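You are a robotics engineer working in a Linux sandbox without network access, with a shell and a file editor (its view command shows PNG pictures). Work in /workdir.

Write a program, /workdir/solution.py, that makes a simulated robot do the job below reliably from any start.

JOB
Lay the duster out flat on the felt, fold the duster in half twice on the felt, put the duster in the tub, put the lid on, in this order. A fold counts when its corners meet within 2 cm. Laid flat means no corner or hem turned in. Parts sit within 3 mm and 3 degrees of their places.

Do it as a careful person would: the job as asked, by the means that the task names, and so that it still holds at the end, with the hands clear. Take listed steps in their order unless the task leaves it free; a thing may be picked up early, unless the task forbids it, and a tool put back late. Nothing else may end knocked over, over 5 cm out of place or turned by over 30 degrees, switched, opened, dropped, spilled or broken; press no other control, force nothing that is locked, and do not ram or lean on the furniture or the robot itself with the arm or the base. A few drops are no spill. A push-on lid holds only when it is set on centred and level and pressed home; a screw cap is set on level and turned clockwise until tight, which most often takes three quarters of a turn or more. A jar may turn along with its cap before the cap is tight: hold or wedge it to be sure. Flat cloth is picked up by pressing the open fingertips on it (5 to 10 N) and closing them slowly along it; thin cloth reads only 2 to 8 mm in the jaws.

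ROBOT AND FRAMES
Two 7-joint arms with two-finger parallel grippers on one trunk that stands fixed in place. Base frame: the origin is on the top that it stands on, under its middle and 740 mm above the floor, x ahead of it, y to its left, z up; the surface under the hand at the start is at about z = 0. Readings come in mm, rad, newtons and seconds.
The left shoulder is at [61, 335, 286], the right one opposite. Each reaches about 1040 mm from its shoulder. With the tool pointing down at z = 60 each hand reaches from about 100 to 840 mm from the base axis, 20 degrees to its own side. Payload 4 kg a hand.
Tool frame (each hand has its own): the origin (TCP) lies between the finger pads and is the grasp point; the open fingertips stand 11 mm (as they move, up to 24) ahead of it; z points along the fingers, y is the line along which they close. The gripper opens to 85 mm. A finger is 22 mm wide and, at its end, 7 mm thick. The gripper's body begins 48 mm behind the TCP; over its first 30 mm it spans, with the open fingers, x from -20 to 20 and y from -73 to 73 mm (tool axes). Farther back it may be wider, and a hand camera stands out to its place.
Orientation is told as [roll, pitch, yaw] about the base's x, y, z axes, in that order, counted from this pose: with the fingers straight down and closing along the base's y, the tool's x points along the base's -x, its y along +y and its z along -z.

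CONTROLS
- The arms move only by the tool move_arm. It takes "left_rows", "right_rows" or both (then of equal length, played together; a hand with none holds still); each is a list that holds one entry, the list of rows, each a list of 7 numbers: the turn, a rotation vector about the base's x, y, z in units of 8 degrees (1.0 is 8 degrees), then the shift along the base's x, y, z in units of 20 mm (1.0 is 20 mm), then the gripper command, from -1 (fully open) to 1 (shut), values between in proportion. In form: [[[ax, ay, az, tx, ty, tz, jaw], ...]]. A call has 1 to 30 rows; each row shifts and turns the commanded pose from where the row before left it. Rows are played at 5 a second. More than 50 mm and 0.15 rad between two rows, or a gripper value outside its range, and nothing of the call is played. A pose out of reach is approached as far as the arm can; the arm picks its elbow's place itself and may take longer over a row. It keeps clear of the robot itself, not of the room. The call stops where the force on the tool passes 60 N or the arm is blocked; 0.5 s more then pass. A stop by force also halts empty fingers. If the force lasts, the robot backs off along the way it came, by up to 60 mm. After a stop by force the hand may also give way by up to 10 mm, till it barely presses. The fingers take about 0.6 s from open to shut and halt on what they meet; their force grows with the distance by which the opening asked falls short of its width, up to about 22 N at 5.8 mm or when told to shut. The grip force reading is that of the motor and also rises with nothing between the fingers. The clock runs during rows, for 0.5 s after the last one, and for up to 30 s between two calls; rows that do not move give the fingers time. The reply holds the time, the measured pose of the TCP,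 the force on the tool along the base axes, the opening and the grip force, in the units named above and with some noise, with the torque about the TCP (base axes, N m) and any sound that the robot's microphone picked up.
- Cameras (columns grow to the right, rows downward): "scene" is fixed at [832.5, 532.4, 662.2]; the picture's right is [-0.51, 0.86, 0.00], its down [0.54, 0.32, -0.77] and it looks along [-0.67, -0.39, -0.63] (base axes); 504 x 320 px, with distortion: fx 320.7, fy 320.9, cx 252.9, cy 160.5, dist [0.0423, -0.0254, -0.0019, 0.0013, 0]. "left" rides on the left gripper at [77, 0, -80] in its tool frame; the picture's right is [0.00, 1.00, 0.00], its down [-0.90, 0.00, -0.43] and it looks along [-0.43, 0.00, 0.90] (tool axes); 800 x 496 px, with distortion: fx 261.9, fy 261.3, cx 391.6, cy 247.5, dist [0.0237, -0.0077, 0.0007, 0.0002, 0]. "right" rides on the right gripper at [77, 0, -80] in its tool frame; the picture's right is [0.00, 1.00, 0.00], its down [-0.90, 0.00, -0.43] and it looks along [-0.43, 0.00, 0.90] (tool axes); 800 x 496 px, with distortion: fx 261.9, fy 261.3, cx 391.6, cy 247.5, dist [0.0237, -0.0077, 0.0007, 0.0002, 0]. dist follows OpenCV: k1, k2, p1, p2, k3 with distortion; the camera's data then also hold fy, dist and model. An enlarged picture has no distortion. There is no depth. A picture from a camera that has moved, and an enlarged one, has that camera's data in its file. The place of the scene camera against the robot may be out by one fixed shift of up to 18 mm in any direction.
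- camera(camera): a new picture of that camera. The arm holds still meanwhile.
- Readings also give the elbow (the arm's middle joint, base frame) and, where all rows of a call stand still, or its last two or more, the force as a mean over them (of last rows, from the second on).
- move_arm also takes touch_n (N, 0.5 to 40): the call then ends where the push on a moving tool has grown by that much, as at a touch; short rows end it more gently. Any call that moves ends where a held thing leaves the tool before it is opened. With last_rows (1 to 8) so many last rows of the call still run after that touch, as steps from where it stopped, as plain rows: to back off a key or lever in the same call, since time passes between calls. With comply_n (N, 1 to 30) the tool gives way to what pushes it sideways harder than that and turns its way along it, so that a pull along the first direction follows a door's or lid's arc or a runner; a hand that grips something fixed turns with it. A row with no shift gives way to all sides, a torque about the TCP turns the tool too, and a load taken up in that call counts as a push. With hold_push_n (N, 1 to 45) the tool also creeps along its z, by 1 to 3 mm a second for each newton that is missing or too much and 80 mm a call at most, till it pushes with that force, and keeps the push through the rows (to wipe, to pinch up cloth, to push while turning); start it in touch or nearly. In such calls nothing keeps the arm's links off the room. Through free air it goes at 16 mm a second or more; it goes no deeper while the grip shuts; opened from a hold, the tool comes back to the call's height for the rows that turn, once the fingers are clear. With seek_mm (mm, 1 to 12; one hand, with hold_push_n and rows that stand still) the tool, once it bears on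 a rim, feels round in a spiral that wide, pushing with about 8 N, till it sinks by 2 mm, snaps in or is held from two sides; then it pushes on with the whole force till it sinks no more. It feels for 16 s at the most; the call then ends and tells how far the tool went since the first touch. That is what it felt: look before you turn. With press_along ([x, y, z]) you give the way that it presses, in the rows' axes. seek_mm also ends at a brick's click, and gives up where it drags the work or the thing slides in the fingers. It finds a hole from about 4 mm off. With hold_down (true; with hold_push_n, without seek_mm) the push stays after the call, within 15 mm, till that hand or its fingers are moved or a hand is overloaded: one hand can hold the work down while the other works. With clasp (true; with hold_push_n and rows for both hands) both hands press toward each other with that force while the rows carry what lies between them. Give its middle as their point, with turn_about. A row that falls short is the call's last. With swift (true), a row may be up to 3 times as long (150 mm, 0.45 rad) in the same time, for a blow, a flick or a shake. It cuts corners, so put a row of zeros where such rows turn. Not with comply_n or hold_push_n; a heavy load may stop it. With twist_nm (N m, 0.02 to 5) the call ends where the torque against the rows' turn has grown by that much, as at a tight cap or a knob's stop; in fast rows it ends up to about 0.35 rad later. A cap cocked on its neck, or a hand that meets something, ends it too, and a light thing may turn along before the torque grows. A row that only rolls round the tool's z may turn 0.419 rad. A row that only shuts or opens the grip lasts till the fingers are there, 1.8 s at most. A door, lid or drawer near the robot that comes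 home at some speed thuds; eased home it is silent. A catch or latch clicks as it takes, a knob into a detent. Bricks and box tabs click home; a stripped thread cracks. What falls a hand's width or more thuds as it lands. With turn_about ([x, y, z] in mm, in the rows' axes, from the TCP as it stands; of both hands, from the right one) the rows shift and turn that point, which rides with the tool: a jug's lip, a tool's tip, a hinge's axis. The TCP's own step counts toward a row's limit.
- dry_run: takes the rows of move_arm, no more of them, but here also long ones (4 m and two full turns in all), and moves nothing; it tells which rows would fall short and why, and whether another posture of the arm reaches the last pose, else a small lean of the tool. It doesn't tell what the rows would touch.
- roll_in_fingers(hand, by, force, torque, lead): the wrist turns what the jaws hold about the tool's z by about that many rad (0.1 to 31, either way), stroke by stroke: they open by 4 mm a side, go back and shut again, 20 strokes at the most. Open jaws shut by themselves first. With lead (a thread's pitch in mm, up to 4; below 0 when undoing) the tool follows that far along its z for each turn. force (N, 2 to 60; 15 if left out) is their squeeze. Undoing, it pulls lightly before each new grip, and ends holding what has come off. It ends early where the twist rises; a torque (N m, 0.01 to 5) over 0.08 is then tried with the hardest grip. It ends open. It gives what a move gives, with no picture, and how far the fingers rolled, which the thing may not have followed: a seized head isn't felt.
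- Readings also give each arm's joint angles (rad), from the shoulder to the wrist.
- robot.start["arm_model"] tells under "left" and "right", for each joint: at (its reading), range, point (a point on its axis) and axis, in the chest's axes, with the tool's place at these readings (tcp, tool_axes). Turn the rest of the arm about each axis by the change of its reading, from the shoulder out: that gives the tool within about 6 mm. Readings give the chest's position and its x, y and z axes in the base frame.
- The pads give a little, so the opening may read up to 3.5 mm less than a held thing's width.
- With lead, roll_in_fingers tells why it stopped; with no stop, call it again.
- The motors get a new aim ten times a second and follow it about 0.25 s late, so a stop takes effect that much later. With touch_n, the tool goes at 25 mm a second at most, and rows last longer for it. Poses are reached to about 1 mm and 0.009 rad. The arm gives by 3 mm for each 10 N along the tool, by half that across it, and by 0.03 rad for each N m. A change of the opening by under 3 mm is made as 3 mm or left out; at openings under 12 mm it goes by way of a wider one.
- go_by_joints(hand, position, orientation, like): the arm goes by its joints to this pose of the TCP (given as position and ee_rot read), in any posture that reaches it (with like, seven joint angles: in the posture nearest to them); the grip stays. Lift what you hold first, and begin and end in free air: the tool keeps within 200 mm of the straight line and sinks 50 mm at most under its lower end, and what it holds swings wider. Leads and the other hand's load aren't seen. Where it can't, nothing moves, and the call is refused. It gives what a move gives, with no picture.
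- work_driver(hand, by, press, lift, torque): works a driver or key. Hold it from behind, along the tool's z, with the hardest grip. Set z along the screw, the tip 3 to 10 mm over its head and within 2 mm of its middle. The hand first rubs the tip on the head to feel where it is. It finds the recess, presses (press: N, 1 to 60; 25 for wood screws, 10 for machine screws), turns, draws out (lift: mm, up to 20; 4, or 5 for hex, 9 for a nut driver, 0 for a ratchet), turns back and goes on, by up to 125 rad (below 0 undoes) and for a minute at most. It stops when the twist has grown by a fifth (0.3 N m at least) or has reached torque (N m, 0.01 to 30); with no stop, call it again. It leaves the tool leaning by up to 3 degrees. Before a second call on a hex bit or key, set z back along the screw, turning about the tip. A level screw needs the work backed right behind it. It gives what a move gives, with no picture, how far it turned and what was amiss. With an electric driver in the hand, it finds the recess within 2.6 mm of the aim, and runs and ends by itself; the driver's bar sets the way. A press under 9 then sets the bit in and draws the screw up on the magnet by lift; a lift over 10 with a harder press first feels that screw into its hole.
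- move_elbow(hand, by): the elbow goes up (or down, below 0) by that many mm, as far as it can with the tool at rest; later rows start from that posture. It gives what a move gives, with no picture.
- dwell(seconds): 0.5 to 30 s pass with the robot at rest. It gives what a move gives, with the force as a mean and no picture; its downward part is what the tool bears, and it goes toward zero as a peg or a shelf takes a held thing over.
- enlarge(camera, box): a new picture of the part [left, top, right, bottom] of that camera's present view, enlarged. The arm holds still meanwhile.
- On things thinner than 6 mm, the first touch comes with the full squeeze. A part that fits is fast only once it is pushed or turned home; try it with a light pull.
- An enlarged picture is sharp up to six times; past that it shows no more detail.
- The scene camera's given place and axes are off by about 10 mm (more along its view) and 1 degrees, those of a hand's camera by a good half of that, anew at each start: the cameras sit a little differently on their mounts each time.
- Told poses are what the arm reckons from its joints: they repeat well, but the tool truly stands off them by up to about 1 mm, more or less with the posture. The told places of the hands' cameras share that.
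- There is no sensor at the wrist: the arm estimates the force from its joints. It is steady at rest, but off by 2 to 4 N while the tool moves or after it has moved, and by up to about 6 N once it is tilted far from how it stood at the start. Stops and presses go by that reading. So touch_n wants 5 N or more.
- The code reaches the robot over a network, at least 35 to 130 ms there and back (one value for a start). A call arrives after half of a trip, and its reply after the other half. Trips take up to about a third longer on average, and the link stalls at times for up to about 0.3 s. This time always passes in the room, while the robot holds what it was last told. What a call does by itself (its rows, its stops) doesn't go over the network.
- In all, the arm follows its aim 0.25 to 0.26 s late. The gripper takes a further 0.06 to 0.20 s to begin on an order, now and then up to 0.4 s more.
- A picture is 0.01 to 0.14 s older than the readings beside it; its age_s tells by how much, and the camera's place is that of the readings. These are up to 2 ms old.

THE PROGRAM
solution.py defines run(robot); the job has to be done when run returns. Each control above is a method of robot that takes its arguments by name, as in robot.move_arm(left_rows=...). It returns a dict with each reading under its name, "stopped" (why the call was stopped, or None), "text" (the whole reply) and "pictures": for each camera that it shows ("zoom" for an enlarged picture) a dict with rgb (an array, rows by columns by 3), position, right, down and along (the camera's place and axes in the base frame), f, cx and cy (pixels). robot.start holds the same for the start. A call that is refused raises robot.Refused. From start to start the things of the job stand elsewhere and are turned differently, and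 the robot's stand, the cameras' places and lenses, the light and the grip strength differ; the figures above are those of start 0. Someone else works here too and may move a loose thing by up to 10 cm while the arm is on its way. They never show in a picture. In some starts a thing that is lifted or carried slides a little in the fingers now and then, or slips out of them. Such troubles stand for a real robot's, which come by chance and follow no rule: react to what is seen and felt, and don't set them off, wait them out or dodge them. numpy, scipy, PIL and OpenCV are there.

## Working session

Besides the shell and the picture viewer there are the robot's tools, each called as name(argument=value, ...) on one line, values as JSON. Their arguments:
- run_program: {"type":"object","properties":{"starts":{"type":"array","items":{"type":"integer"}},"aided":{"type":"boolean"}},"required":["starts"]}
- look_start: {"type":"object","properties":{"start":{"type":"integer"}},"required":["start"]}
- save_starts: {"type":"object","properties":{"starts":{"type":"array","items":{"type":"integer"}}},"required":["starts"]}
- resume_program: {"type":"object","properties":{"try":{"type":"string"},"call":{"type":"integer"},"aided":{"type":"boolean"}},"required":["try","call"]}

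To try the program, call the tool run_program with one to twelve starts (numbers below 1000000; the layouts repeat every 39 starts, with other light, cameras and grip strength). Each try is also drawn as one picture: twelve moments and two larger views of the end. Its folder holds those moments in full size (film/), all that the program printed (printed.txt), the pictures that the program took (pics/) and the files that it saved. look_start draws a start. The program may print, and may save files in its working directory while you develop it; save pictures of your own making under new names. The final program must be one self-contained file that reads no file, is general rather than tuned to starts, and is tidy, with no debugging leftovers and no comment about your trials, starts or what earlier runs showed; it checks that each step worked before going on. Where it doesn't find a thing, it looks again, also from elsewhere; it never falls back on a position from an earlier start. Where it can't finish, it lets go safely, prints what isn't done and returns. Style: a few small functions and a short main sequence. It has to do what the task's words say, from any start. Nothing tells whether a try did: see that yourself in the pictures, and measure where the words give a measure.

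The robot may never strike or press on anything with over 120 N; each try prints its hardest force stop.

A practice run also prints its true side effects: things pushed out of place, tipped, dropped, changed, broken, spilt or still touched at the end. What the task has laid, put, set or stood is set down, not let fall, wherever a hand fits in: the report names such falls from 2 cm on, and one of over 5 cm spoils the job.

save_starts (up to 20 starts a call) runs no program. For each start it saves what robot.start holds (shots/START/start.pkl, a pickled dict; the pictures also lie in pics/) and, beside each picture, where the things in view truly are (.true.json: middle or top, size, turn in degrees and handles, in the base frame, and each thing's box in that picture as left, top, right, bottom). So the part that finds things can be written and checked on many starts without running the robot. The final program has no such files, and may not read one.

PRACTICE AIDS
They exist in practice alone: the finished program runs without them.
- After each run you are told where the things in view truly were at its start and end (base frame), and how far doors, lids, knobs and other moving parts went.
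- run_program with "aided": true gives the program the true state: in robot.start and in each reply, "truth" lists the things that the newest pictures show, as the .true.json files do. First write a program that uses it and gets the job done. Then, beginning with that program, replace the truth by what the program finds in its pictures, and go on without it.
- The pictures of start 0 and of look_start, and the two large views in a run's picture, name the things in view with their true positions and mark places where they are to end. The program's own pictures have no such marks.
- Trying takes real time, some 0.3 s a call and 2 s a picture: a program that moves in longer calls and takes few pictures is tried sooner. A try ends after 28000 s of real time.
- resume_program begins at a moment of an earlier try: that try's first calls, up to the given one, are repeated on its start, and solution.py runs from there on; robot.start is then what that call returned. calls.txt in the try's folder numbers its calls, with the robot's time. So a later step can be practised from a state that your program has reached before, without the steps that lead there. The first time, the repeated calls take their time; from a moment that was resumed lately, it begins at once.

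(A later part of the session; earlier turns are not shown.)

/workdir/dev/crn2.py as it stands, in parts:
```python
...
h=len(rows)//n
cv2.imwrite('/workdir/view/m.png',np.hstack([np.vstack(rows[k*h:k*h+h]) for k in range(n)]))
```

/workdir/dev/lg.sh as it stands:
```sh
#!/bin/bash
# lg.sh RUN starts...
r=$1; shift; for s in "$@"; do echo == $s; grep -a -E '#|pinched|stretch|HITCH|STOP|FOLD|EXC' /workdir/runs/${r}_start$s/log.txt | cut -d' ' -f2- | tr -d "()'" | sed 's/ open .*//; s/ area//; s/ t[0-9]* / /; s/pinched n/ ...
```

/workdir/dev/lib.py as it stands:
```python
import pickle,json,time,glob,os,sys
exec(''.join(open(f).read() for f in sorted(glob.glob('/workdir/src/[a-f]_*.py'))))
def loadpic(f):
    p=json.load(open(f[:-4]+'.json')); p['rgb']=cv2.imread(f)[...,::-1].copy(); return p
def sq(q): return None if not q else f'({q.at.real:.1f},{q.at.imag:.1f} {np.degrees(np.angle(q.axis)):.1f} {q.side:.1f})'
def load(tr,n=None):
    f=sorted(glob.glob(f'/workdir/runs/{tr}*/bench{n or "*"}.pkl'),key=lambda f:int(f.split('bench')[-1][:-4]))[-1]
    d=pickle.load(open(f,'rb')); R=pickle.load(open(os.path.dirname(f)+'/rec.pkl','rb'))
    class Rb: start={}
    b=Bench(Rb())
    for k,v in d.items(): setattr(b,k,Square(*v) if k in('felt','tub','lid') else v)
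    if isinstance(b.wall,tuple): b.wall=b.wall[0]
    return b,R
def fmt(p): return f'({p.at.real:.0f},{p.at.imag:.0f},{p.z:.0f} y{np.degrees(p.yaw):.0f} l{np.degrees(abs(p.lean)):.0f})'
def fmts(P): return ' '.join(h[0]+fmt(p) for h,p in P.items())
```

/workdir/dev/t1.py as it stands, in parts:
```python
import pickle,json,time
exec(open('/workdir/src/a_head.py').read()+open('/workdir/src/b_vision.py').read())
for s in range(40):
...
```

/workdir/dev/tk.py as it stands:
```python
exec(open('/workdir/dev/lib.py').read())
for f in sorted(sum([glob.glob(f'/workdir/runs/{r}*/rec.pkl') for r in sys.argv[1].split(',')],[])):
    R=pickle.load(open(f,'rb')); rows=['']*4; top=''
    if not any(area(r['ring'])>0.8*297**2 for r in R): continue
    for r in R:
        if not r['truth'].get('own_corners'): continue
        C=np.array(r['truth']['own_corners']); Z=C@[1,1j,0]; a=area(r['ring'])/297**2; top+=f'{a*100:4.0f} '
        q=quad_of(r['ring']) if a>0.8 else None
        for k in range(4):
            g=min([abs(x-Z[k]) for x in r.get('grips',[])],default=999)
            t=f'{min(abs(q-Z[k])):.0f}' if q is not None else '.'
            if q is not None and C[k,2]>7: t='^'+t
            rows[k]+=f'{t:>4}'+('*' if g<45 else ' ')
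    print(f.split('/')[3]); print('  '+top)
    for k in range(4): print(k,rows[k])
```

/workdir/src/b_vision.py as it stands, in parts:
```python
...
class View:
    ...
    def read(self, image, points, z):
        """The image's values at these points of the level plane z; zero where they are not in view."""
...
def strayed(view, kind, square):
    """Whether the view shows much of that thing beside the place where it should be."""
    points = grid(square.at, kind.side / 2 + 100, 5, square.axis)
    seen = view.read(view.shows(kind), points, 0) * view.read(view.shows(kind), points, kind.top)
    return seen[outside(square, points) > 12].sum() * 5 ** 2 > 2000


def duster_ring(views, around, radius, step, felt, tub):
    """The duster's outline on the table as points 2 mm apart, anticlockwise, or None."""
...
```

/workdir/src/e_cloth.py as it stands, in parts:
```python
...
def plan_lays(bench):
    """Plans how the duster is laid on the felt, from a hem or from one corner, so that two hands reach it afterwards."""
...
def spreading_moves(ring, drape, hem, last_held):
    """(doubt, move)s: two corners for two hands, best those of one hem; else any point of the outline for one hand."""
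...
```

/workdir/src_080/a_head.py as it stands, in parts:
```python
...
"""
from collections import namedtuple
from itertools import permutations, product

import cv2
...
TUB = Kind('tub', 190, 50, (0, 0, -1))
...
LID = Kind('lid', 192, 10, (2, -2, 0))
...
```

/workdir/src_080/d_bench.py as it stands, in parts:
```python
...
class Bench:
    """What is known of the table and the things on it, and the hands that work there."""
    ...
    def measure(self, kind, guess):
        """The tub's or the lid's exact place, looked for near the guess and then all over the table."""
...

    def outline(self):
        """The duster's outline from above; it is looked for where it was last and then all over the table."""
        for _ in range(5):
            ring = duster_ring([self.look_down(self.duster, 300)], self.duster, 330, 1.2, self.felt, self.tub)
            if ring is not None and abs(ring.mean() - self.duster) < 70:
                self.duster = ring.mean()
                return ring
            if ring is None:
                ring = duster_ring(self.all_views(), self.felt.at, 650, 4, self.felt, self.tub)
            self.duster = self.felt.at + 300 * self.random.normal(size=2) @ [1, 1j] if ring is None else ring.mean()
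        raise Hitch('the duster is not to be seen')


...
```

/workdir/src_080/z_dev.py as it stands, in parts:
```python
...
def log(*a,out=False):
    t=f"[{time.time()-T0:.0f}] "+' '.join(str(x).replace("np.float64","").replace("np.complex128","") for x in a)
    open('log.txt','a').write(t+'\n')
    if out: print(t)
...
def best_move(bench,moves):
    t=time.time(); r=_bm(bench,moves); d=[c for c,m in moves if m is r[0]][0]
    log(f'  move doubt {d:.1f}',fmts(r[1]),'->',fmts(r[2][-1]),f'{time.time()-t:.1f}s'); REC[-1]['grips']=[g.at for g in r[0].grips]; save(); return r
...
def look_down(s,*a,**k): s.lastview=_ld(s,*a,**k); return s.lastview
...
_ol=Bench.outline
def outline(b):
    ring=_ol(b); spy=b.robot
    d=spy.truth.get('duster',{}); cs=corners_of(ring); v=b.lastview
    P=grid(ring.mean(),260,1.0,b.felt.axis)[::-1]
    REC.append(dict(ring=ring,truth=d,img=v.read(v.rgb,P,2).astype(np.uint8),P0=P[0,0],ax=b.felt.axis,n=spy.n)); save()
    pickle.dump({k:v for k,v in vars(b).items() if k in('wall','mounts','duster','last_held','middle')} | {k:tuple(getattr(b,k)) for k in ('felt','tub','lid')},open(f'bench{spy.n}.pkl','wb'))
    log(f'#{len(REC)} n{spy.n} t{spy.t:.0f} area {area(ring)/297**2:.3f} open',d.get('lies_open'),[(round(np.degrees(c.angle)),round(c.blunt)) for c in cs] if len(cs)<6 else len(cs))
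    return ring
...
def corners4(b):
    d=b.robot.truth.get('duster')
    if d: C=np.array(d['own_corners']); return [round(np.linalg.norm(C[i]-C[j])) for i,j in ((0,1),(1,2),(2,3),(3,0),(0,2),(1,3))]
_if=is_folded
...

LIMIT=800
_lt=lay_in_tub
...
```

```bash
cd /workdir; python - <<'E'
p='src/b_vision.py'; s=open(p).read()
s=s.replace("* 5 ** 2 > 2000","* 5 ** 2 > 1000"); open(p,'w').write(s)
p='src/d_bench.py'; s=open(p).read()
s=s.replace('''    def outline(self):
        """The duster's outline from above; it is looked for where it was last and then all over the table."""
        for _ in range(5):
            ring = duster_ring([self.look_down(self.duster, 300)], self.duster, 330, 1.2, self.felt, self.tub)
            if ring is not None and abs(ring.mean() - self.duster) < 70:
                self.duster = ring.mean()
                return ring
''','''    def keep_track(self, view):
        """Measures the tub or the lid anew if the view shows it away from its place."""
        for name, kind in (('tub', TUB), ('lid', LID)):
            if strayed(view, kind, getattr(self, name)):
                with suppress(Hitch):
                    setattr(self, name, self.measure(kind, getattr(self, name)))
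                    plan_lays(self)

    def outline(self):
        """The duster's outline from above; it is looked for where it was last and then all over the table."""
        for _ in range(5):
            ring = duster_ring([self.look_down(self.duster, 300)], self.duster, 330, 1.2, self.felt, self.tub)
            if ring is not None and abs(ring.mean() - self.duster) < 70:
                self.duster = ring.mean()
                self.keep_track(self.view)
                return ring
''')
open(p,'w').write(s)
p='src/a_head.py'; s=open(p).read()
s=s.replace("from collections import namedtuple\n","from collections import namedtuple\nfrom contextlib import suppress\n"); open(p,'w').write(s)
p='src/z_dev.py'; s=open(p).read()
s=s.replace("ring=_ol(b); spy=b.robot\n","ring=_ol(b); spy=b.robot\n").replace("v=b.lastview","v=b.ringview")
s+='''
_kt=Bench.keep_track
def kt(b,view):
    b.ringview=view; t,l=b.tub,b.lid; _kt(b,view)
    if (t,l)!=(b.tub,b.lid): log('  TRACK tub',round(abs(t.at-b.tub.at)),'lid',round(abs(l.at-b.lid.at)),out=True)
Bench.keep_track=kt
'''
s=s.replace("LIMIT=800","LIMIT=600")
open(p,'w').write(s)
E
dev/build.sh; cat > /tmp/t.py <<'E'
exec(open('/workdir/dev/lib.py').read())
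run=sys.argv[1]; W=220; ims=[]
for s in sys.argv[2].split(','):
    s,_,sel=s.partition(':'); b,R=load(f'{run}_start{s}'); plan_lays(b); last=[]
    print(s,'hem',[(round(c,1),round(np.degrees(np.angle(w/b.wall)))) for c,m,w in b.hem.spots[:8]],'drape',[(round(c,1),round(np.degrees(np.angle(w/b.wall)))) for c,m,w in b.drape.spots[:4]])
    a,_,z=sel.partition('-')
    for i,r in list(enumerate(R))[int(a)-1:int(z)]:
        t=time.time(); moves=spreading_moves(r['ring'],b.drape,b.hem,[]); move,P,path=best_move(b,moves); d=[c for c,m in moves if m is move][0]
        im=np.ascontiguousarray(r['img'][...,::-1]); px=lambda p:(int(round(((p-r['P0'])/r['ax']).real)),int(round(-((p-r['P0'])/r['ax']).imag)))
        for c in r['truth'].get('own_corners',[]): cv2.circle(im,px(complex(*c[:2])),7,(0,0,255),2)
        for g in move.grips: cv2.line(im,px(g.at-20*g.inward),px(g.at+20*g.inward),(255,0,0),5)
        im=cv2.resize(im,(W,W),interpolation=cv2.INTER_AREA); cv2.putText(im,f"{s}#{i+1} d{d:.1f} b{min(c for c,m in moves):.1f} {time.time()-t:.0f}s",(3,13),0,0.45,(255,255,255),1); ims.append(im)
cols=9
while len(ims)%cols: ims.append(np.zeros((W,W,3),np.uint8))
cv2.imwrite('/workdir/view/m.png',np.vstack([np.hstack(ims[i:i+cols]) for i in range(0,len(ims),cols)]))
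E
cp /tmp/t.py dev/plan.py; time python dev/plan.py 080 0:1-9,5:1-9,6:1-9,7:1-9,7:16-24
```

```text
0 hem [(np.float64(0.0), 1), (np.float64(0.1), 91), (np.float64(0.2), 1), (np.float64(0.6), -89), (np.float64(0.7), -179), (np.float64(1.2), -29), (np.float64(1.2), 91), (np.float64(1.6), -89)] drape [(np.float64(0.0), -149), (np.float64(0.2), 151), (np.float64(0.6), 121), (np.float64(0.9), -119)]
5 hem [(np.float64(0.0), -16), (np.float64(0.1), -1), (np.float64(0.2), -91), (np.float64(0.2), 89), (np.float64(0.3), 164), (np.float64(0.4), 74), (np.float64(0.6), -1), (np.float64(0.7), -91)] drape [(np.float64(0.0), -151), (np.float64(0.3), 29), (np.float64(0.3), -61), (np.float64(0.3), 119)]
6 hem [(np.float64(0.0), 0), (np.float64(0.1), -90), (np.float64(0.1), 0), (np.float64(0.2), 90), (np.float64(0.2), 180), (np.float64(0.4), -90), (np.float64(0.6), 75), (np.float64(0.6), 165)] drape [(np.float64(0.0), -150), (np.float64(0.2), -60), (np.float64(0.3), 120), (np.float64(0.4), 150)]
7 hem [(np.float64(0.0), 1), (np.float64(0.0), -89), (np.float64(0.0), -179), (np.float64(0.1), -89), (np.float64(0.6), 1), (np.float64(0.6), 1), (np.float64(1.0), 91), (np.float64(1.1), -179)] drape [(np.float64(0.0), 151), (np.float64(0.4), -29), (np.float64(1.2), -119), (np.float64(3.5), 121)]
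7 hem [(np.float64(0.0), 1), (np.float64(0.0), -89), (np.float64(0.0), -179), (np.float64(0.1), -89), (np.float64(0.6), 1), (np.float64(0.6), 1), (np.float64(1.0), 91), (np.float64(1.1), -179)] drape [(np.float64(0.0), 151), (np.float64(0.4), -29), (np.float64(1.2), -119), (np.float64(3.5), 121)]
real	1m27.189s
user	1m27.181s
sys	0m0.163s
```

View /workdir/view/m.png

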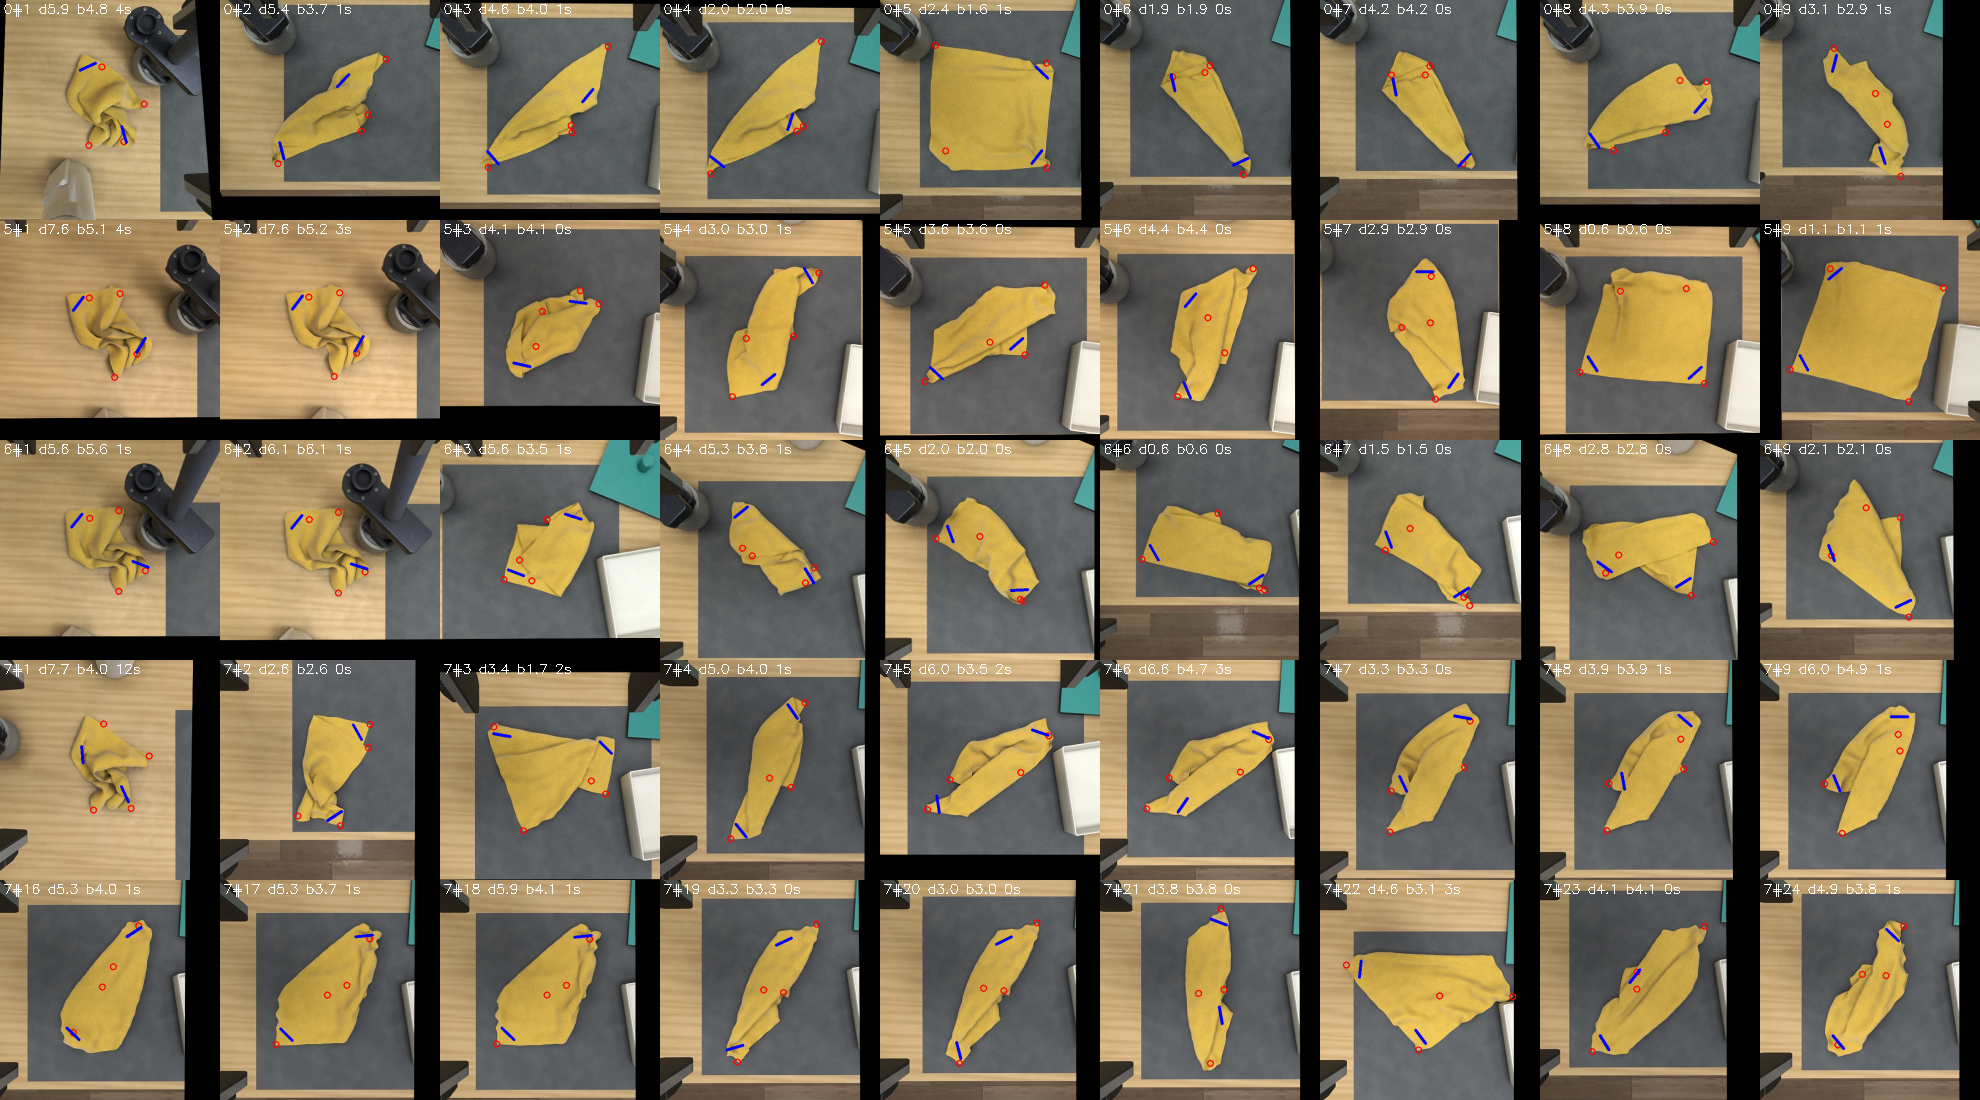

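run_program(starts=[0,3,5,6,7,10], aided=true)

```text
start 0: the program ran to its end; ended at 601 s after 323 calls; force stops 0; side effects: duster is still touched; picture: runs/093_start0/film.png
truly, at the start (base frame, mm): duster middle [-9.0, -154.0, 16.0], its own corners [[81.0, -175.0, 1.0], [29.0, -241.0, 6.0], [-81.0, -88.0, 1.0], [52.0, -79.0, 4.0]], 28% lying open; felt top [262.0, 64.0, 0.0], turned 45.0 degrees; duster tub top [531.0, 183.0, 4.0], turned 128.0 degrees; tub middle [531.0, 183.0, 25.0], turned 128.0 degrees; tub lid middle [313.0, 358.0, 17.0], turned 27.0 degrees
truly, at the end (base frame, mm): duster middle [221.0, 41.0, 14.0], its own corners [[294.0, 33.0, 1.0], [226.0, 42.0, 13.0], [226.0, -102.0, 3.0], [199.0, 121.0, 1.0]], 18% lying open; felt top [262.0, 64.0, 0.0], turned 45.0 degrees; duster tub top [531.0, 183.0, 4.0], turned 128.0 degrees; tub middle [531.0, 183.0, 25.0], turned 128.0 degrees; tub lid middle [313.0, 358.0, 17.0], turned 27.0 degrees
[132] HITCH 40 there is no way to lay the duster from this hold
[336] HITCH 78 the pinch took nothing
[393] HITCH 93 the pinch took nothing
[589] HITCH 148 the pinch took nothing
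[625] HITCH 165 the duster slipped out of the fingers
[911] HITCH 243 the pinch took nothing
[949] HITCH 258 the pinch took nothing
[987] HITCH 273 the pinch took nothing
[1101] HITCH 309 the duster slipped out of the fingers
[1146] EXC SystemError('time limit') [('run', 1384), ('fold_and_stow', 1259), ('flatten', 979), ('spread', 934), ('pinch', 1431), ('pinch', 788), ('feel', 432), ('play', 410), ('g', 1406)]
[1146] end t 600.8 calls 324 [(0.26), (0.29), (0.39), (0.42), (0.43), (0.9), (0.91), (0.92), (0.27), (0.72), (0.87), (0.84), (0.87), (0.87), (0.9), (0.9), (0.17)]

start 3: the program ran to its end; ended at 602 s after 332 calls; force stops 0; side effects: none; picture: runs/093_start3/film.png
truly, at the start (base frame, mm): duster middle [198.0, 102.0, 16.0], its own corners [[288.0, 113.0, 1.0], [261.0, 27.0, 4.0], [107.0, 148.0, 1.0], [240.0, 172.0, 1.0]], 26% lying open; felt top [474.0, 276.0, 0.0], turned 45.0 degrees; duster tub top [730.0, 424.0, 4.0], turned 50.0 degrees; tub middle [730.0, 424.0, 25.0], turned 50.0 degrees; tub lid middle [480.0, 622.0, 17.0], turned -123.0 degrees
truly, at the end (base frame, mm): duster middle [444.0, 286.0, 8.0], its own corners [[408.0, 118.0, 9.0], [599.0, 316.0, 2.0], [448.0, 474.0, 1.0], [277.0, 250.0, 2.0]], 71% lying open; felt top [474.0, 276.0, 0.0], turned 45.0 degrees; duster tub top [730.0, 424.0, 4.0], turned 50.0 degrees; tub middle [730.0, 424.0, 25.0], turned 50.0 degrees; tub lid middle [480.0, 622.0, 17.0], turned -123.0 degrees
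[749] HITCH 173 the pinch took nothing
[1311] EXC SystemError('time limit') [('run', 1384), ('fold_and_stow', 1259), ('flatten', 972), ('outline', 1437), ('outline', 649), ('look_down', 1433), ('look_down', 624), ('view_from', 594), ('picture', 581), ('g', 1406)]
[1311] end t 601.9 calls 333 [(0.24), (0.35), (0.38), (0.49), (0.9), (0.92), (0.85), (0.89), (0.91), (0.92), (0.92), (0.91), (0.92), (0.91), (0.81), (0.75)]

start 5: the program ran to its end; ended at 600 s after 357 calls; force stops 0; side effects: none; picture: runs/093_start5/film.png
truly, at the start (base frame, mm): duster middle [-101.0, -161.0, 16.0], its own corners [[-20.0, -154.0, 1.0], [-18.0, -230.0, 16.0], [-194.0, -141.0, 1.0], [-150.0, -82.0, 1.0]], 27% lying open; felt top [262.0, 64.0, 0.0], turned 45.0 degrees; duster tub top [517.0, 169.0, 4.0], turned 37.0 degrees; tub middle [517.0, 169.0, 25.0], turned 37.0 degrees; tub lid middle [263.0, 504.0, 17.0], turned 76.0 degrees
truly, at the end (base frame, mm): duster middle [-101.0, -161.0, 16.0], its own corners [[-20.0, -154.0, 1.0], [-18.0, -230.0, 16.0], [-194.0, -141.0, 1.0], [-150.0, -82.0, 1.0]], 27% lying open; felt top [262.0, 64.0, 0.0], turned 45.0 degrees; duster tub top [517.0, 169.0, 4.0], turned 37.0 degrees; tub middle [517.0, 169.0, 25.0], turned 37.0 degrees; tub lid middle [263.0, 504.0, 17.0], turned 76.0 degrees
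[70] HITCH 27 no clear way for the right and left arm
[88] HITCH 37 no clear way for the left and right arm
[106] HITCH 47 no clear way for the left and right arm
[121] HITCH 57 no clear way for the left and right arm
[137] HITCH 67 no clear way for the right and left arm
[153] HITCH 77 no clear way for the left and right arm
[169] HITCH 87 no clear way for the left and right arm
[187] HITCH 97 no clear way for the left and right arm
[205] HITCH 107 no clear way for the left and right arm
[229] HITCH 117 no clear way for the left and right arm
[249] HITCH 127 no clear way for the left and right arm
[269] HITCH 137 no clear way for the left and right arm
[288] HITCH 147 no clear way for the left and right arm
[311] HITCH 157 no clear way for the left and right arm
[330] HITCH 167 no clear way for the left and right arm
[351] HITCH 177 no clear way for the left and right arm
[374] HITCH 187 no clear way for the left and right arm
[396] HITCH 197 no clear way for the left and right arm
[420] HITCH 207 no clear way for the left and right arm
[446] HITCH 217 no clear way for the left and right arm
[467] HITCH 227 no clear way for the left and right arm
[486] HITCH 237 no clear way for the left and right arm
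[504] HITCH 247 no clear way for the left and right arm
[523] HITCH 257 no clear way for the left and right arm
[538] HITCH 267 no clear way for the left and right arm
[553] HITCH 277 no clear way for the left and right arm
[567] HITCH 287 no clear way for the left and right arm
[583] HITCH 297 no clear way for the left and right arm
[604] HITCH 307 no clear way for the left and right arm
[622] HITCH 317 no clear way for the left and right arm
[636] HITCH 327 no clear way for the left and right arm
[649] HITCH 337 no clear way for the left and right arm
[662] HITCH 347 no clear way for the left and right arm
[678] HITCH 357 no clear way for the right and left arm
[678] EXC SystemError('time limit') [('run', 1384), ('fold_and_stow', 1259), ('flatten', 981), ('set_down', 1473), ('set_down', 829), ('set_jaws', 436), ('play', 410), ('g', 1406)]
[678] end t 600.4 calls 358 [(0.25), (0.25), (0.24), (0.25), (0.25), (0.25), (0.24), (0.24), (0.25), (0.25), (0.25), (0.24), (0.25), (0.25), (0.24), (0.24), (0.24), (0.24), (0.24), (0.25), (0.24), (0.24), (0.24), (0.25), (0.25), (0.25), (0.25), (0.24), (0.24), (0.25), (0.24), (0.24), (0.24), (0.25)]

start 6: the program ran to its end; ended at 603 s after 351 calls; force stops 0; side effects: duster is still touched; picture: runs/093_start6/film.png
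truly, at the start (base frame, mm): duster middle [-54.0, -112.0, 15.0], its own corners [[45.0, -84.0, 1.0], [36.0, -164.0, 2.0], [-136.0, -92.0, 1.0], [-100.0, -30.0, 1.0]], 27% lying open; felt top [262.0, 64.0, 0.0], turned 45.0 degrees; duster tub top [514.0, 185.0, 4.0], turned 55.0 degrees; tub middle [514.0, 185.0, 25.0], turned 55.0 degrees; tub lid middle [307.0, 389.0, 17.0], turned -67.0 degrees
truly, at the end (base frame, mm): duster middle [397.0, 224.0, 266.0], its own corners [[402.0, 270.0, 138.0], [424.0, 271.0, 172.0], [465.0, 62.0, 332.0], [332.0, 255.0, 193.0]], 19% lying open; felt top [262.0, 64.0, 0.0], turned 45.0 degrees; duster tub top [514.0, 185.0, 4.0], turned 55.0 degrees; tub middle [514.0, 185.0, 25.0], turned 55.0 degrees; tub lid middle [307.0, 389.0, 17.0], turned -67.0 degrees
[69] HITCH 36 no clear way for the right and left arm
[82] HITCH 46 no clear way for the right and left arm
[137] HITCH 60 there is no way to lay the duster from this hold
[178] HITCH 78 no clear way for the left and right arm
[193] HITCH 88 no clear way for the left and right arm
[208] HITCH 98 no clear way for the right and left arm
[226] HITCH 108 no clear way for the right and left arm
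[243] HITCH 118 no clear way for the right and left arm
[262] HITCH 128 no clear way for the right and left arm
[280] HITCH 138 no clear way for the right and left arm
[300] HITCH 148 no clear way for the right and left arm
[317] HITCH 158 no clear way for the right and left arm
[336] HITCH 168 no clear way for the left and right arm
[352] HITCH 178 no clear way for the right and left arm
[373] HITCH 188 no clear way for the left and right arm
[391] HITCH 198 no clear way for the right and left arm
[407] HITCH 208 no clear way for the right and left arm
[425] HITCH 218 no clear way for the left and right arm
[445] HITCH 228 no clear way for the right and left arm
[462] HITCH 238 no clear way for the right and left arm
[797] HITCH 313 the duster slipped out of the fingers
[875] HITCH 334 the pinch took nothing
[950] EXC SystemError('time limit') [('run', 1384), ('fold_and_stow', 1259), ('flatten', 979), ('spread', 937), ('stretch', 1428), ('stretch', 918), ('follow', 417), ('play', 410), ('g', 1406)]
[950] end t 603.3 calls 352 [(0.23), (0.24), (0.24), (0.23), (0.24), (0.23), (0.24), (0.24), (0.24), (0.24), (0.24), (0.23), (0.24), (0.24), (0.23), (0.23), (0.24), (0.24), (0.23), (0.23), (0.24), (0.31), (0.77), (0.86), (0.28), (0.29)]

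start 7: the program ran to its end; ended at 606 s after 311 calls; force stops 0; side effects: duster is still touched; picture: runs/093_start7/film.png
truly, at the start (base frame, mm): duster middle [235.0, 132.0, 16.0], its own corners [[339.0, 106.0, 1.0], [279.0, 40.0, 8.0], [152.0, 202.0, 1.0], [282.0, 224.0, 1.0]], 27% lying open; felt top [544.0, 346.0, 0.0], turned 45.0 degrees; duster tub top [744.0, 489.0, 4.0], turned 54.0 degrees; tub middle [744.0, 489.0, 25.0], turned 54.0 degrees; tub lid middle [565.0, 681.0, 17.0], turned -139.0 degrees
truly, at the end (base frame, mm): duster middle [462.0, 379.0, 11.0], its own corners [[442.0, 311.0, 1.0], [513.0, 329.0, 5.0], [530.0, 471.0, 1.0], [362.0, 377.0, 15.0]], 26% lying open; felt top [544.0, 346.0, 0.0], turned 45.0 degrees; duster tub top [744.0, 489.0, 4.0], turned 54.0 degrees; tub middle [744.0, 489.0, 25.0], turned 54.0 degrees; tub lid middle [565.0, 681.0, 17.0], turned -139.0 degrees
[131] HITCH 31 the duster slipped out of the fingers
[205] HITCH 52 the duster slipped out of the fingers
[431] HITCH 92 the pinch took nothing
[568] HITCH 126 the pinch took nothing
[688] HITCH 160 the duster slipped out of the fingers
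[1067] HITCH 241 the pinch took nothing
[1114] HITCH 256 the pinch took nothing
[1171] HITCH 271 the duster slipped out of the fingers
[1262] HITCH 292 the duster slipped out of the fingers
[1354] EXC SystemError('time limit') [('run', 1384), ('fold_and_stow', 1259), ('flatten', 979), ('spread', 935), ('hang', 800), ('can_follow', 402), ('g', 1406)]
[1354] end t 606.2 calls 312 [(0.24), (0.26), (0.4), (0.62), (0.62), (0.71), (0.72), (0.72), (0.26), (0.47), (0.72), (0.34), (0.35), (0.34), (0.28), (0.27)]

start 10: the program ran to its end; ended at 600 s after 316 calls; force stops 0; side effects: duster is still touched; picture: runs/093_start10/film.png
truly, at the start (base frame, mm): duster middle [8.0, -170.0, 15.0], its own corners [[107.0, -190.0, 1.0], [66.0, -264.0, 12.0], [-35.0, -103.0, 1.0], [46.0, -79.0, 1.0]], 27% lying open; felt top [262.0, 64.0, 0.0], turned 45.0 degrees; duster tub top [519.0, 230.0, 4.0], turned 44.0 degrees; tub middle [519.0, 230.0, 25.0], turned 44.0 degrees; tub lid middle [274.0, 375.0, 17.0], turned 66.0 degrees
truly, at the end (base frame, mm): duster middle [416.0, 183.0, 203.0], its own corners [[324.0, 303.0, 71.0], [491.0, 97.0, 84.0], [482.0, 78.0, 333.0], [301.0, 242.0, 326.0]], 16% lying open; felt top [262.0, 64.0, 0.0], turned 45.0 degrees; duster tub top [519.0, 230.0, 4.0], turned 44.0 degrees; tub middle [519.0, 230.0, 25.0], turned 44.0 degrees; tub lid middle [274.0, 375.0, 17.0], turned 66.0 degrees
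[971] HITCH 241 the pinch took nothing
[1234] EXC SystemError('time limit') [('run', 1384), ('fold_and_stow', 1259), ('flatten', 979), ('spread', 937), ('stretch', 1428), ('stretch', 917), ('feel', 432), ('play', 410), ('g', 1406)]
[1234] end t 600.5 calls 317 [(0.24), (0.34), (0.65), (0.86), (0.94), (0.87), (0.9), (0.87), (0.9), (0.93), (0.84), (0.88), (0.88), (0.85), (0.89), (0.86)]
```

```bash
cd /workdir; bash dev/lg.sh 093 0 3 7 10; python dev/tk.py 093; W=245 C=8 python dev/rec.py 093 0:1-16,3,7,10
```

```text
== 0

#1 n28 0.257 34 [l, 7.1, r, 5.9] st 0 154->317 2.4 2.0 HITCH 40 there is no way to lay duster from this hold 
#2 n51 0.288 56 [l, 7.7, r, 5.4] st 0 129->147 2.4 1.7 
#3 n70 0.390 HITCH 78 pinch took nothing 
#4 n86 0.416 HITCH 93 pinch took nothing 
#5 n101 0.426 106 [l, 6.8, r, 7.8] st 0 184->230 2.0 2.4 
#6 n120 0.901 127 [l, 6.5, r, 7.1] st 1 204->215 2.4 2.0 
#7 n139 0.910 HITCH 148 pinch took nothing 
#8 n156 0.921 163 [l, 9.1, r, 7.8] HITCH 165 duster slipped out of fingers 167 STOP row 5 right hand: held thing left tool; commanded pose is now measured 
#9 n179 0.265 184 [l, 7.9, r, 7.4] st 0 140->197 1.7 6.1 
#10 n198 0.716 203 [l, 6.6, r, 6.9] st 0 192->210 2.4 2.4 
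#11 n217 0.867 222 [l, 8.0, r, 6.8] st 0 202->216 2.4 2.4 
#12 n236 0.845 HITCH 243 pinch took nothing 
#13 n251 0.872 HITCH 258 pinch took nothing 
#14 n266 0.870 HITCH 273 pinch took nothing 
#15 n281 0.899 288 [l, 8.8, r, 7.7] st 1 214->221 2.0 2.7 
#16 n300 0.901 307 [l, 7.6, r, 5.6] HITCH 309 duster slipped out of fingers 311 STOP row 11 right hand: held thing left tool; commanded pose is now measured 
#17 n320 0.174 EXC SystemErrortime limit [run, 1384, fold_and_stow, 1259, flatten, 979, spread, 934, pinch, 1431, pinch, 788, feel, 432, play, 410, g, 1406] 
== 3

#1 n23 0.242 29 [l, 6.8, r, 8.5] st 0 163->200 2.4 2.4 
#2 n46 0.355 51 [l, 7.7, r, 7.2] st 0 260->299 2.0 2.4 
#3 n68 0.379 73 [l, 7.1, r, 6.4] st 0 181->190 2.4 1.6 
#4 n87 0.491 92 [l, 6.3, r, 7.2] st 0 207->224 2.0 2.0 
#5 n107 0.903 114 [l, 7.0, r, 7.3] st 1 214->220 1.2 2.0 
#6 n126 0.921 133 [l, 7.3, r, 7.7] st 1 213->222 2.4 2.0 
#7 n145 0.853 150 [l, 7.5, r, 7.2] st 0 212->213 1.6 2.0 
#8 n164 0.892 HITCH 173 pinch took nothing 
#9 n181 0.913 188 [l, 7.3, r, 7.1] st 1 216->221 1.6 2.4 
#10 n200 0.916 207 [l, 7.5, r, 7.7] st 1 218->221 2.0 1.6 
#11 n219 0.919 226 [l, 7.4, r, 6.5] st 1 218->221 1.6 2.0 
#12 n238 0.915 245 [l, 6.5, r, 7.6] st 1 216->220 2.0 1.6 
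#13 n257 0.925 264 [l, 7.3, r, 7.0] st 1 218->221 1.6 2.4 
#14 n276 0.910 283 [l, 6.7, r, 7.7] st 1 217->221 2.0 2.0 
#15 n295 0.809 300 [l, 7.0, r, 8.1] st 0 215->228 2.0 2.8 
#16 n314 0.755 319 [l, 5.5, r, 6.5] st 0 208->222 2.0 1.6 EXC SystemErrortime limit [run, 1384, fold_and_stow, 1259, flatten, 972, outline, 1437, outline, 649, look_down, 1433, look_down, 62
== 7

#1 n22 0.239 29 [l, 9.0, r, 6.7] HITCH 31 duster slipped out of fingers 33 STOP row 12 right hand: held thing left tool; commanded pose is now measured 
#2 n45 0.264 50 [l, 6.6, r, 7.8] HITCH 52 duster slipped out of fingers 54 STOP row 11 right hand: held thing left tool; commanded pose is now measured 
#3 n66 0.401 71 [l, 6.5, r, 6.9] st 0 102->213 3.5 2.6 
#4 n85 0.617 HITCH 92 pinch took nothing 
#5 n100 0.616 105 [l, 6.5, r, 6.6] st 0 200->235 9.3 2.6 
#6 n119 0.706 HITCH 126 pinch took nothing 
#7 n134 0.721 139 [l, 5.4, r, 7.7] st 0 206->227 1.9 2.9 
#8 n153 0.722 158 [l, 7.0, r, 6.2] HITCH 160 duster slipped out of fingers 162 STOP row 17 left hand: held thing left tool; commanded pose is now measured 
#9 n171 0.265 176 [l, 7.6, r, 6.3] st 0 175->278 2.6 2.9 
#10 n193 0.474 198 [l, 7.4, r, 8.4] st 0 159->168 1.9 2.6 
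#11 n212 0.720 217 [l, 6.7, r, 7.1] 221 STOP row 7 right hand: held thing left tool; commanded pose is now measured st 0 184->210 2.6 0.0 
#12 n234 0.339 HITCH 241 pinch took nothing 
#13 n249 0.347 HITCH 256 pinch took nothing 
#14 n264 0.343 269 [l, 8.5, r, 8.5] HITCH 271 duster slipped out of fingers 273 STOP row 11 left hand: held thing left tool; commanded pose is now measured 
#15 n285 0.281 290 [l, 6.3, r, 5.4] HITCH 292 duster slipped out of fingers 294 STOP row 8 right hand: held thing left tool; commanded pose is now measured 
#16 n306 0.274 311 [l, 5.6, r, 6.7] EXC SystemErrortime limit [run, 1384, fold_and_stow, 1259, flatten, 979, spread, 935, hang, 800, can_follow, 402, g, 1406] 
== 10

#1 n22 0.239 29 [l, 7.8, r, 8.4] st 0 135->203 2.4 3.5 
#2 n43 0.343 48 [l, 6.2, r, 7.5] st 0 211->225 2.9 1.6 
#3 n63 0.651 68 [l, 8.2, r, 8.5] st 0 203->223 1.9 2.4 
#4 n82 0.862 87 [l, 6.8, r, 7.7] st 0 204->226 1.9 2.4 
#5 n101 0.938 108 [l, 6.8, r, 6.3] st 1 202->214 2.4 1.9 
#6 n120 0.872 125 [l, 6.4, r, 8.7] st 0 204->221 1.9 1.9 
#7 n139 0.902 146 [l, 6.1, r, 7.5] st 1 200->212 2.4 1.9 
#8 n158 0.867 163 [l, 8.0, r, 7.2] st 0 201->216 1.9 1.9 
#9 n177 0.900 184 [l, 8.6, r, 8.1] st 1 203->216 1.9 1.9 
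#10 n196 0.929 203 [l, 8.0, r, 6.4] st 1 214->221 1.6 1.9 
#11 n215 0.838 220 [l, 7.1, r, 6.7] st 0 219->226 1.6 2.4 
#12 n234 0.879 HITCH 241 pinch took nothing 
#13 n249 0.880 254 [l, 8.0, r, 7.0] st 0 221->225 1.6 2.4 
#14 n268 0.846 274 [l, 6.8, r, 8.8] st 0 194->209 1.9 1.9 
#15 n289 0.892 296 [l, 9.1, r, 6.9] st 1 225->228 2.4 1.3 
#16 n308 0.864 313 [l, 8.5, r, 8.7] EXC SystemErrortime limit [run, 1384, fold_and_stow, 1259, flatten, 979, spread, 937, st, 1428, stretch, 917, feel, 432, play, 410, g, 1406] 
093_start0
    26   29   39   42   43   90   91   92   27   72   87   84   87   87   90   90   17 
0    .*   .*   .*   .*   .*   9*   3*   6    .    .    6*  10    5*   6    6*   5*   . 
1    .    .*   .    .*   .    4*   2    6*   .    .*  27   55*  54   54*  47  ^59*   . 
2    .*   .    .    .    .    6    8    8*   .*   .*   8    3*   7    5*   4    3    .*
3    .    .    .*   .    .*  10   12*  10    .*   .   16*  12   10*  14   13*   8    .*
093_start10
    24   34   65   86   94   87   90   87   90   93   84   88   88   85   89   86 
0    .*   .    .*   6*  ^6   ^8* ^29  ^14* ^29  ^10*  26*  19   21*  20    5*   9 
1    .    .*   .*  42   36   46   41   48   40   33   36   29*  38   28   22*  33 
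2    .*   .*   .   51  ^16*  18   ^6*  10   ^3*   2   50   ^8*   5  ^40*  37    5*
3    .    .    .    3*  ^5*   2*   9*  12*   7*  14*   8*   5    5*  11*   3    4*
093_start3
    24   35   38   49   90   92   85   89   91   92   92   91   92   91   81   75 
0    .*   .*   .*   .   11*   1    9*   6    7*   3    4*   3    3*   3   36*   . 
1    .    .    .    .    9*   8   38*   6    4*   8    5*   7    7*   5   21*   . 
2    .*   .*   .    .*   5    6*   8    2*   2    2*   4    6*   7    6*   4    .*
3    .    .    .*   .*   7    7*   8   33*  30   31*  29   31*  13   31*  31    .*
093_start6
    23   24   24   23   24   23   24   24   24   24   24   23   24   24   23   23   24   24   23   23   24   31   77   86   28   29 
0    .*   .*   .    .*   .*   .*   .*   .*   .*   .    .*   .*   .*   .*   .*   .*   .*   .*   .*   .*   .*   .    .*  ^7    .    . 
1    .    .    .*   .    .    .*   .    .    .    .*   .    .    .    .    .    .*   .    .    .    .    .    .*   .*   6*   .    . 
2    .*   .*   .*   .*   .*   .*   .*   .*   .*   .*   .*   .*   .*   .*   .*   .*   .*   .*   .*   .*   .*   .*   .   19*   .*   .*
3    .    .    .    .    .    .    .    .    .    .    .    .    .    .    .    .    .    .    .    .    .    .    .  ^37    .    .*
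```

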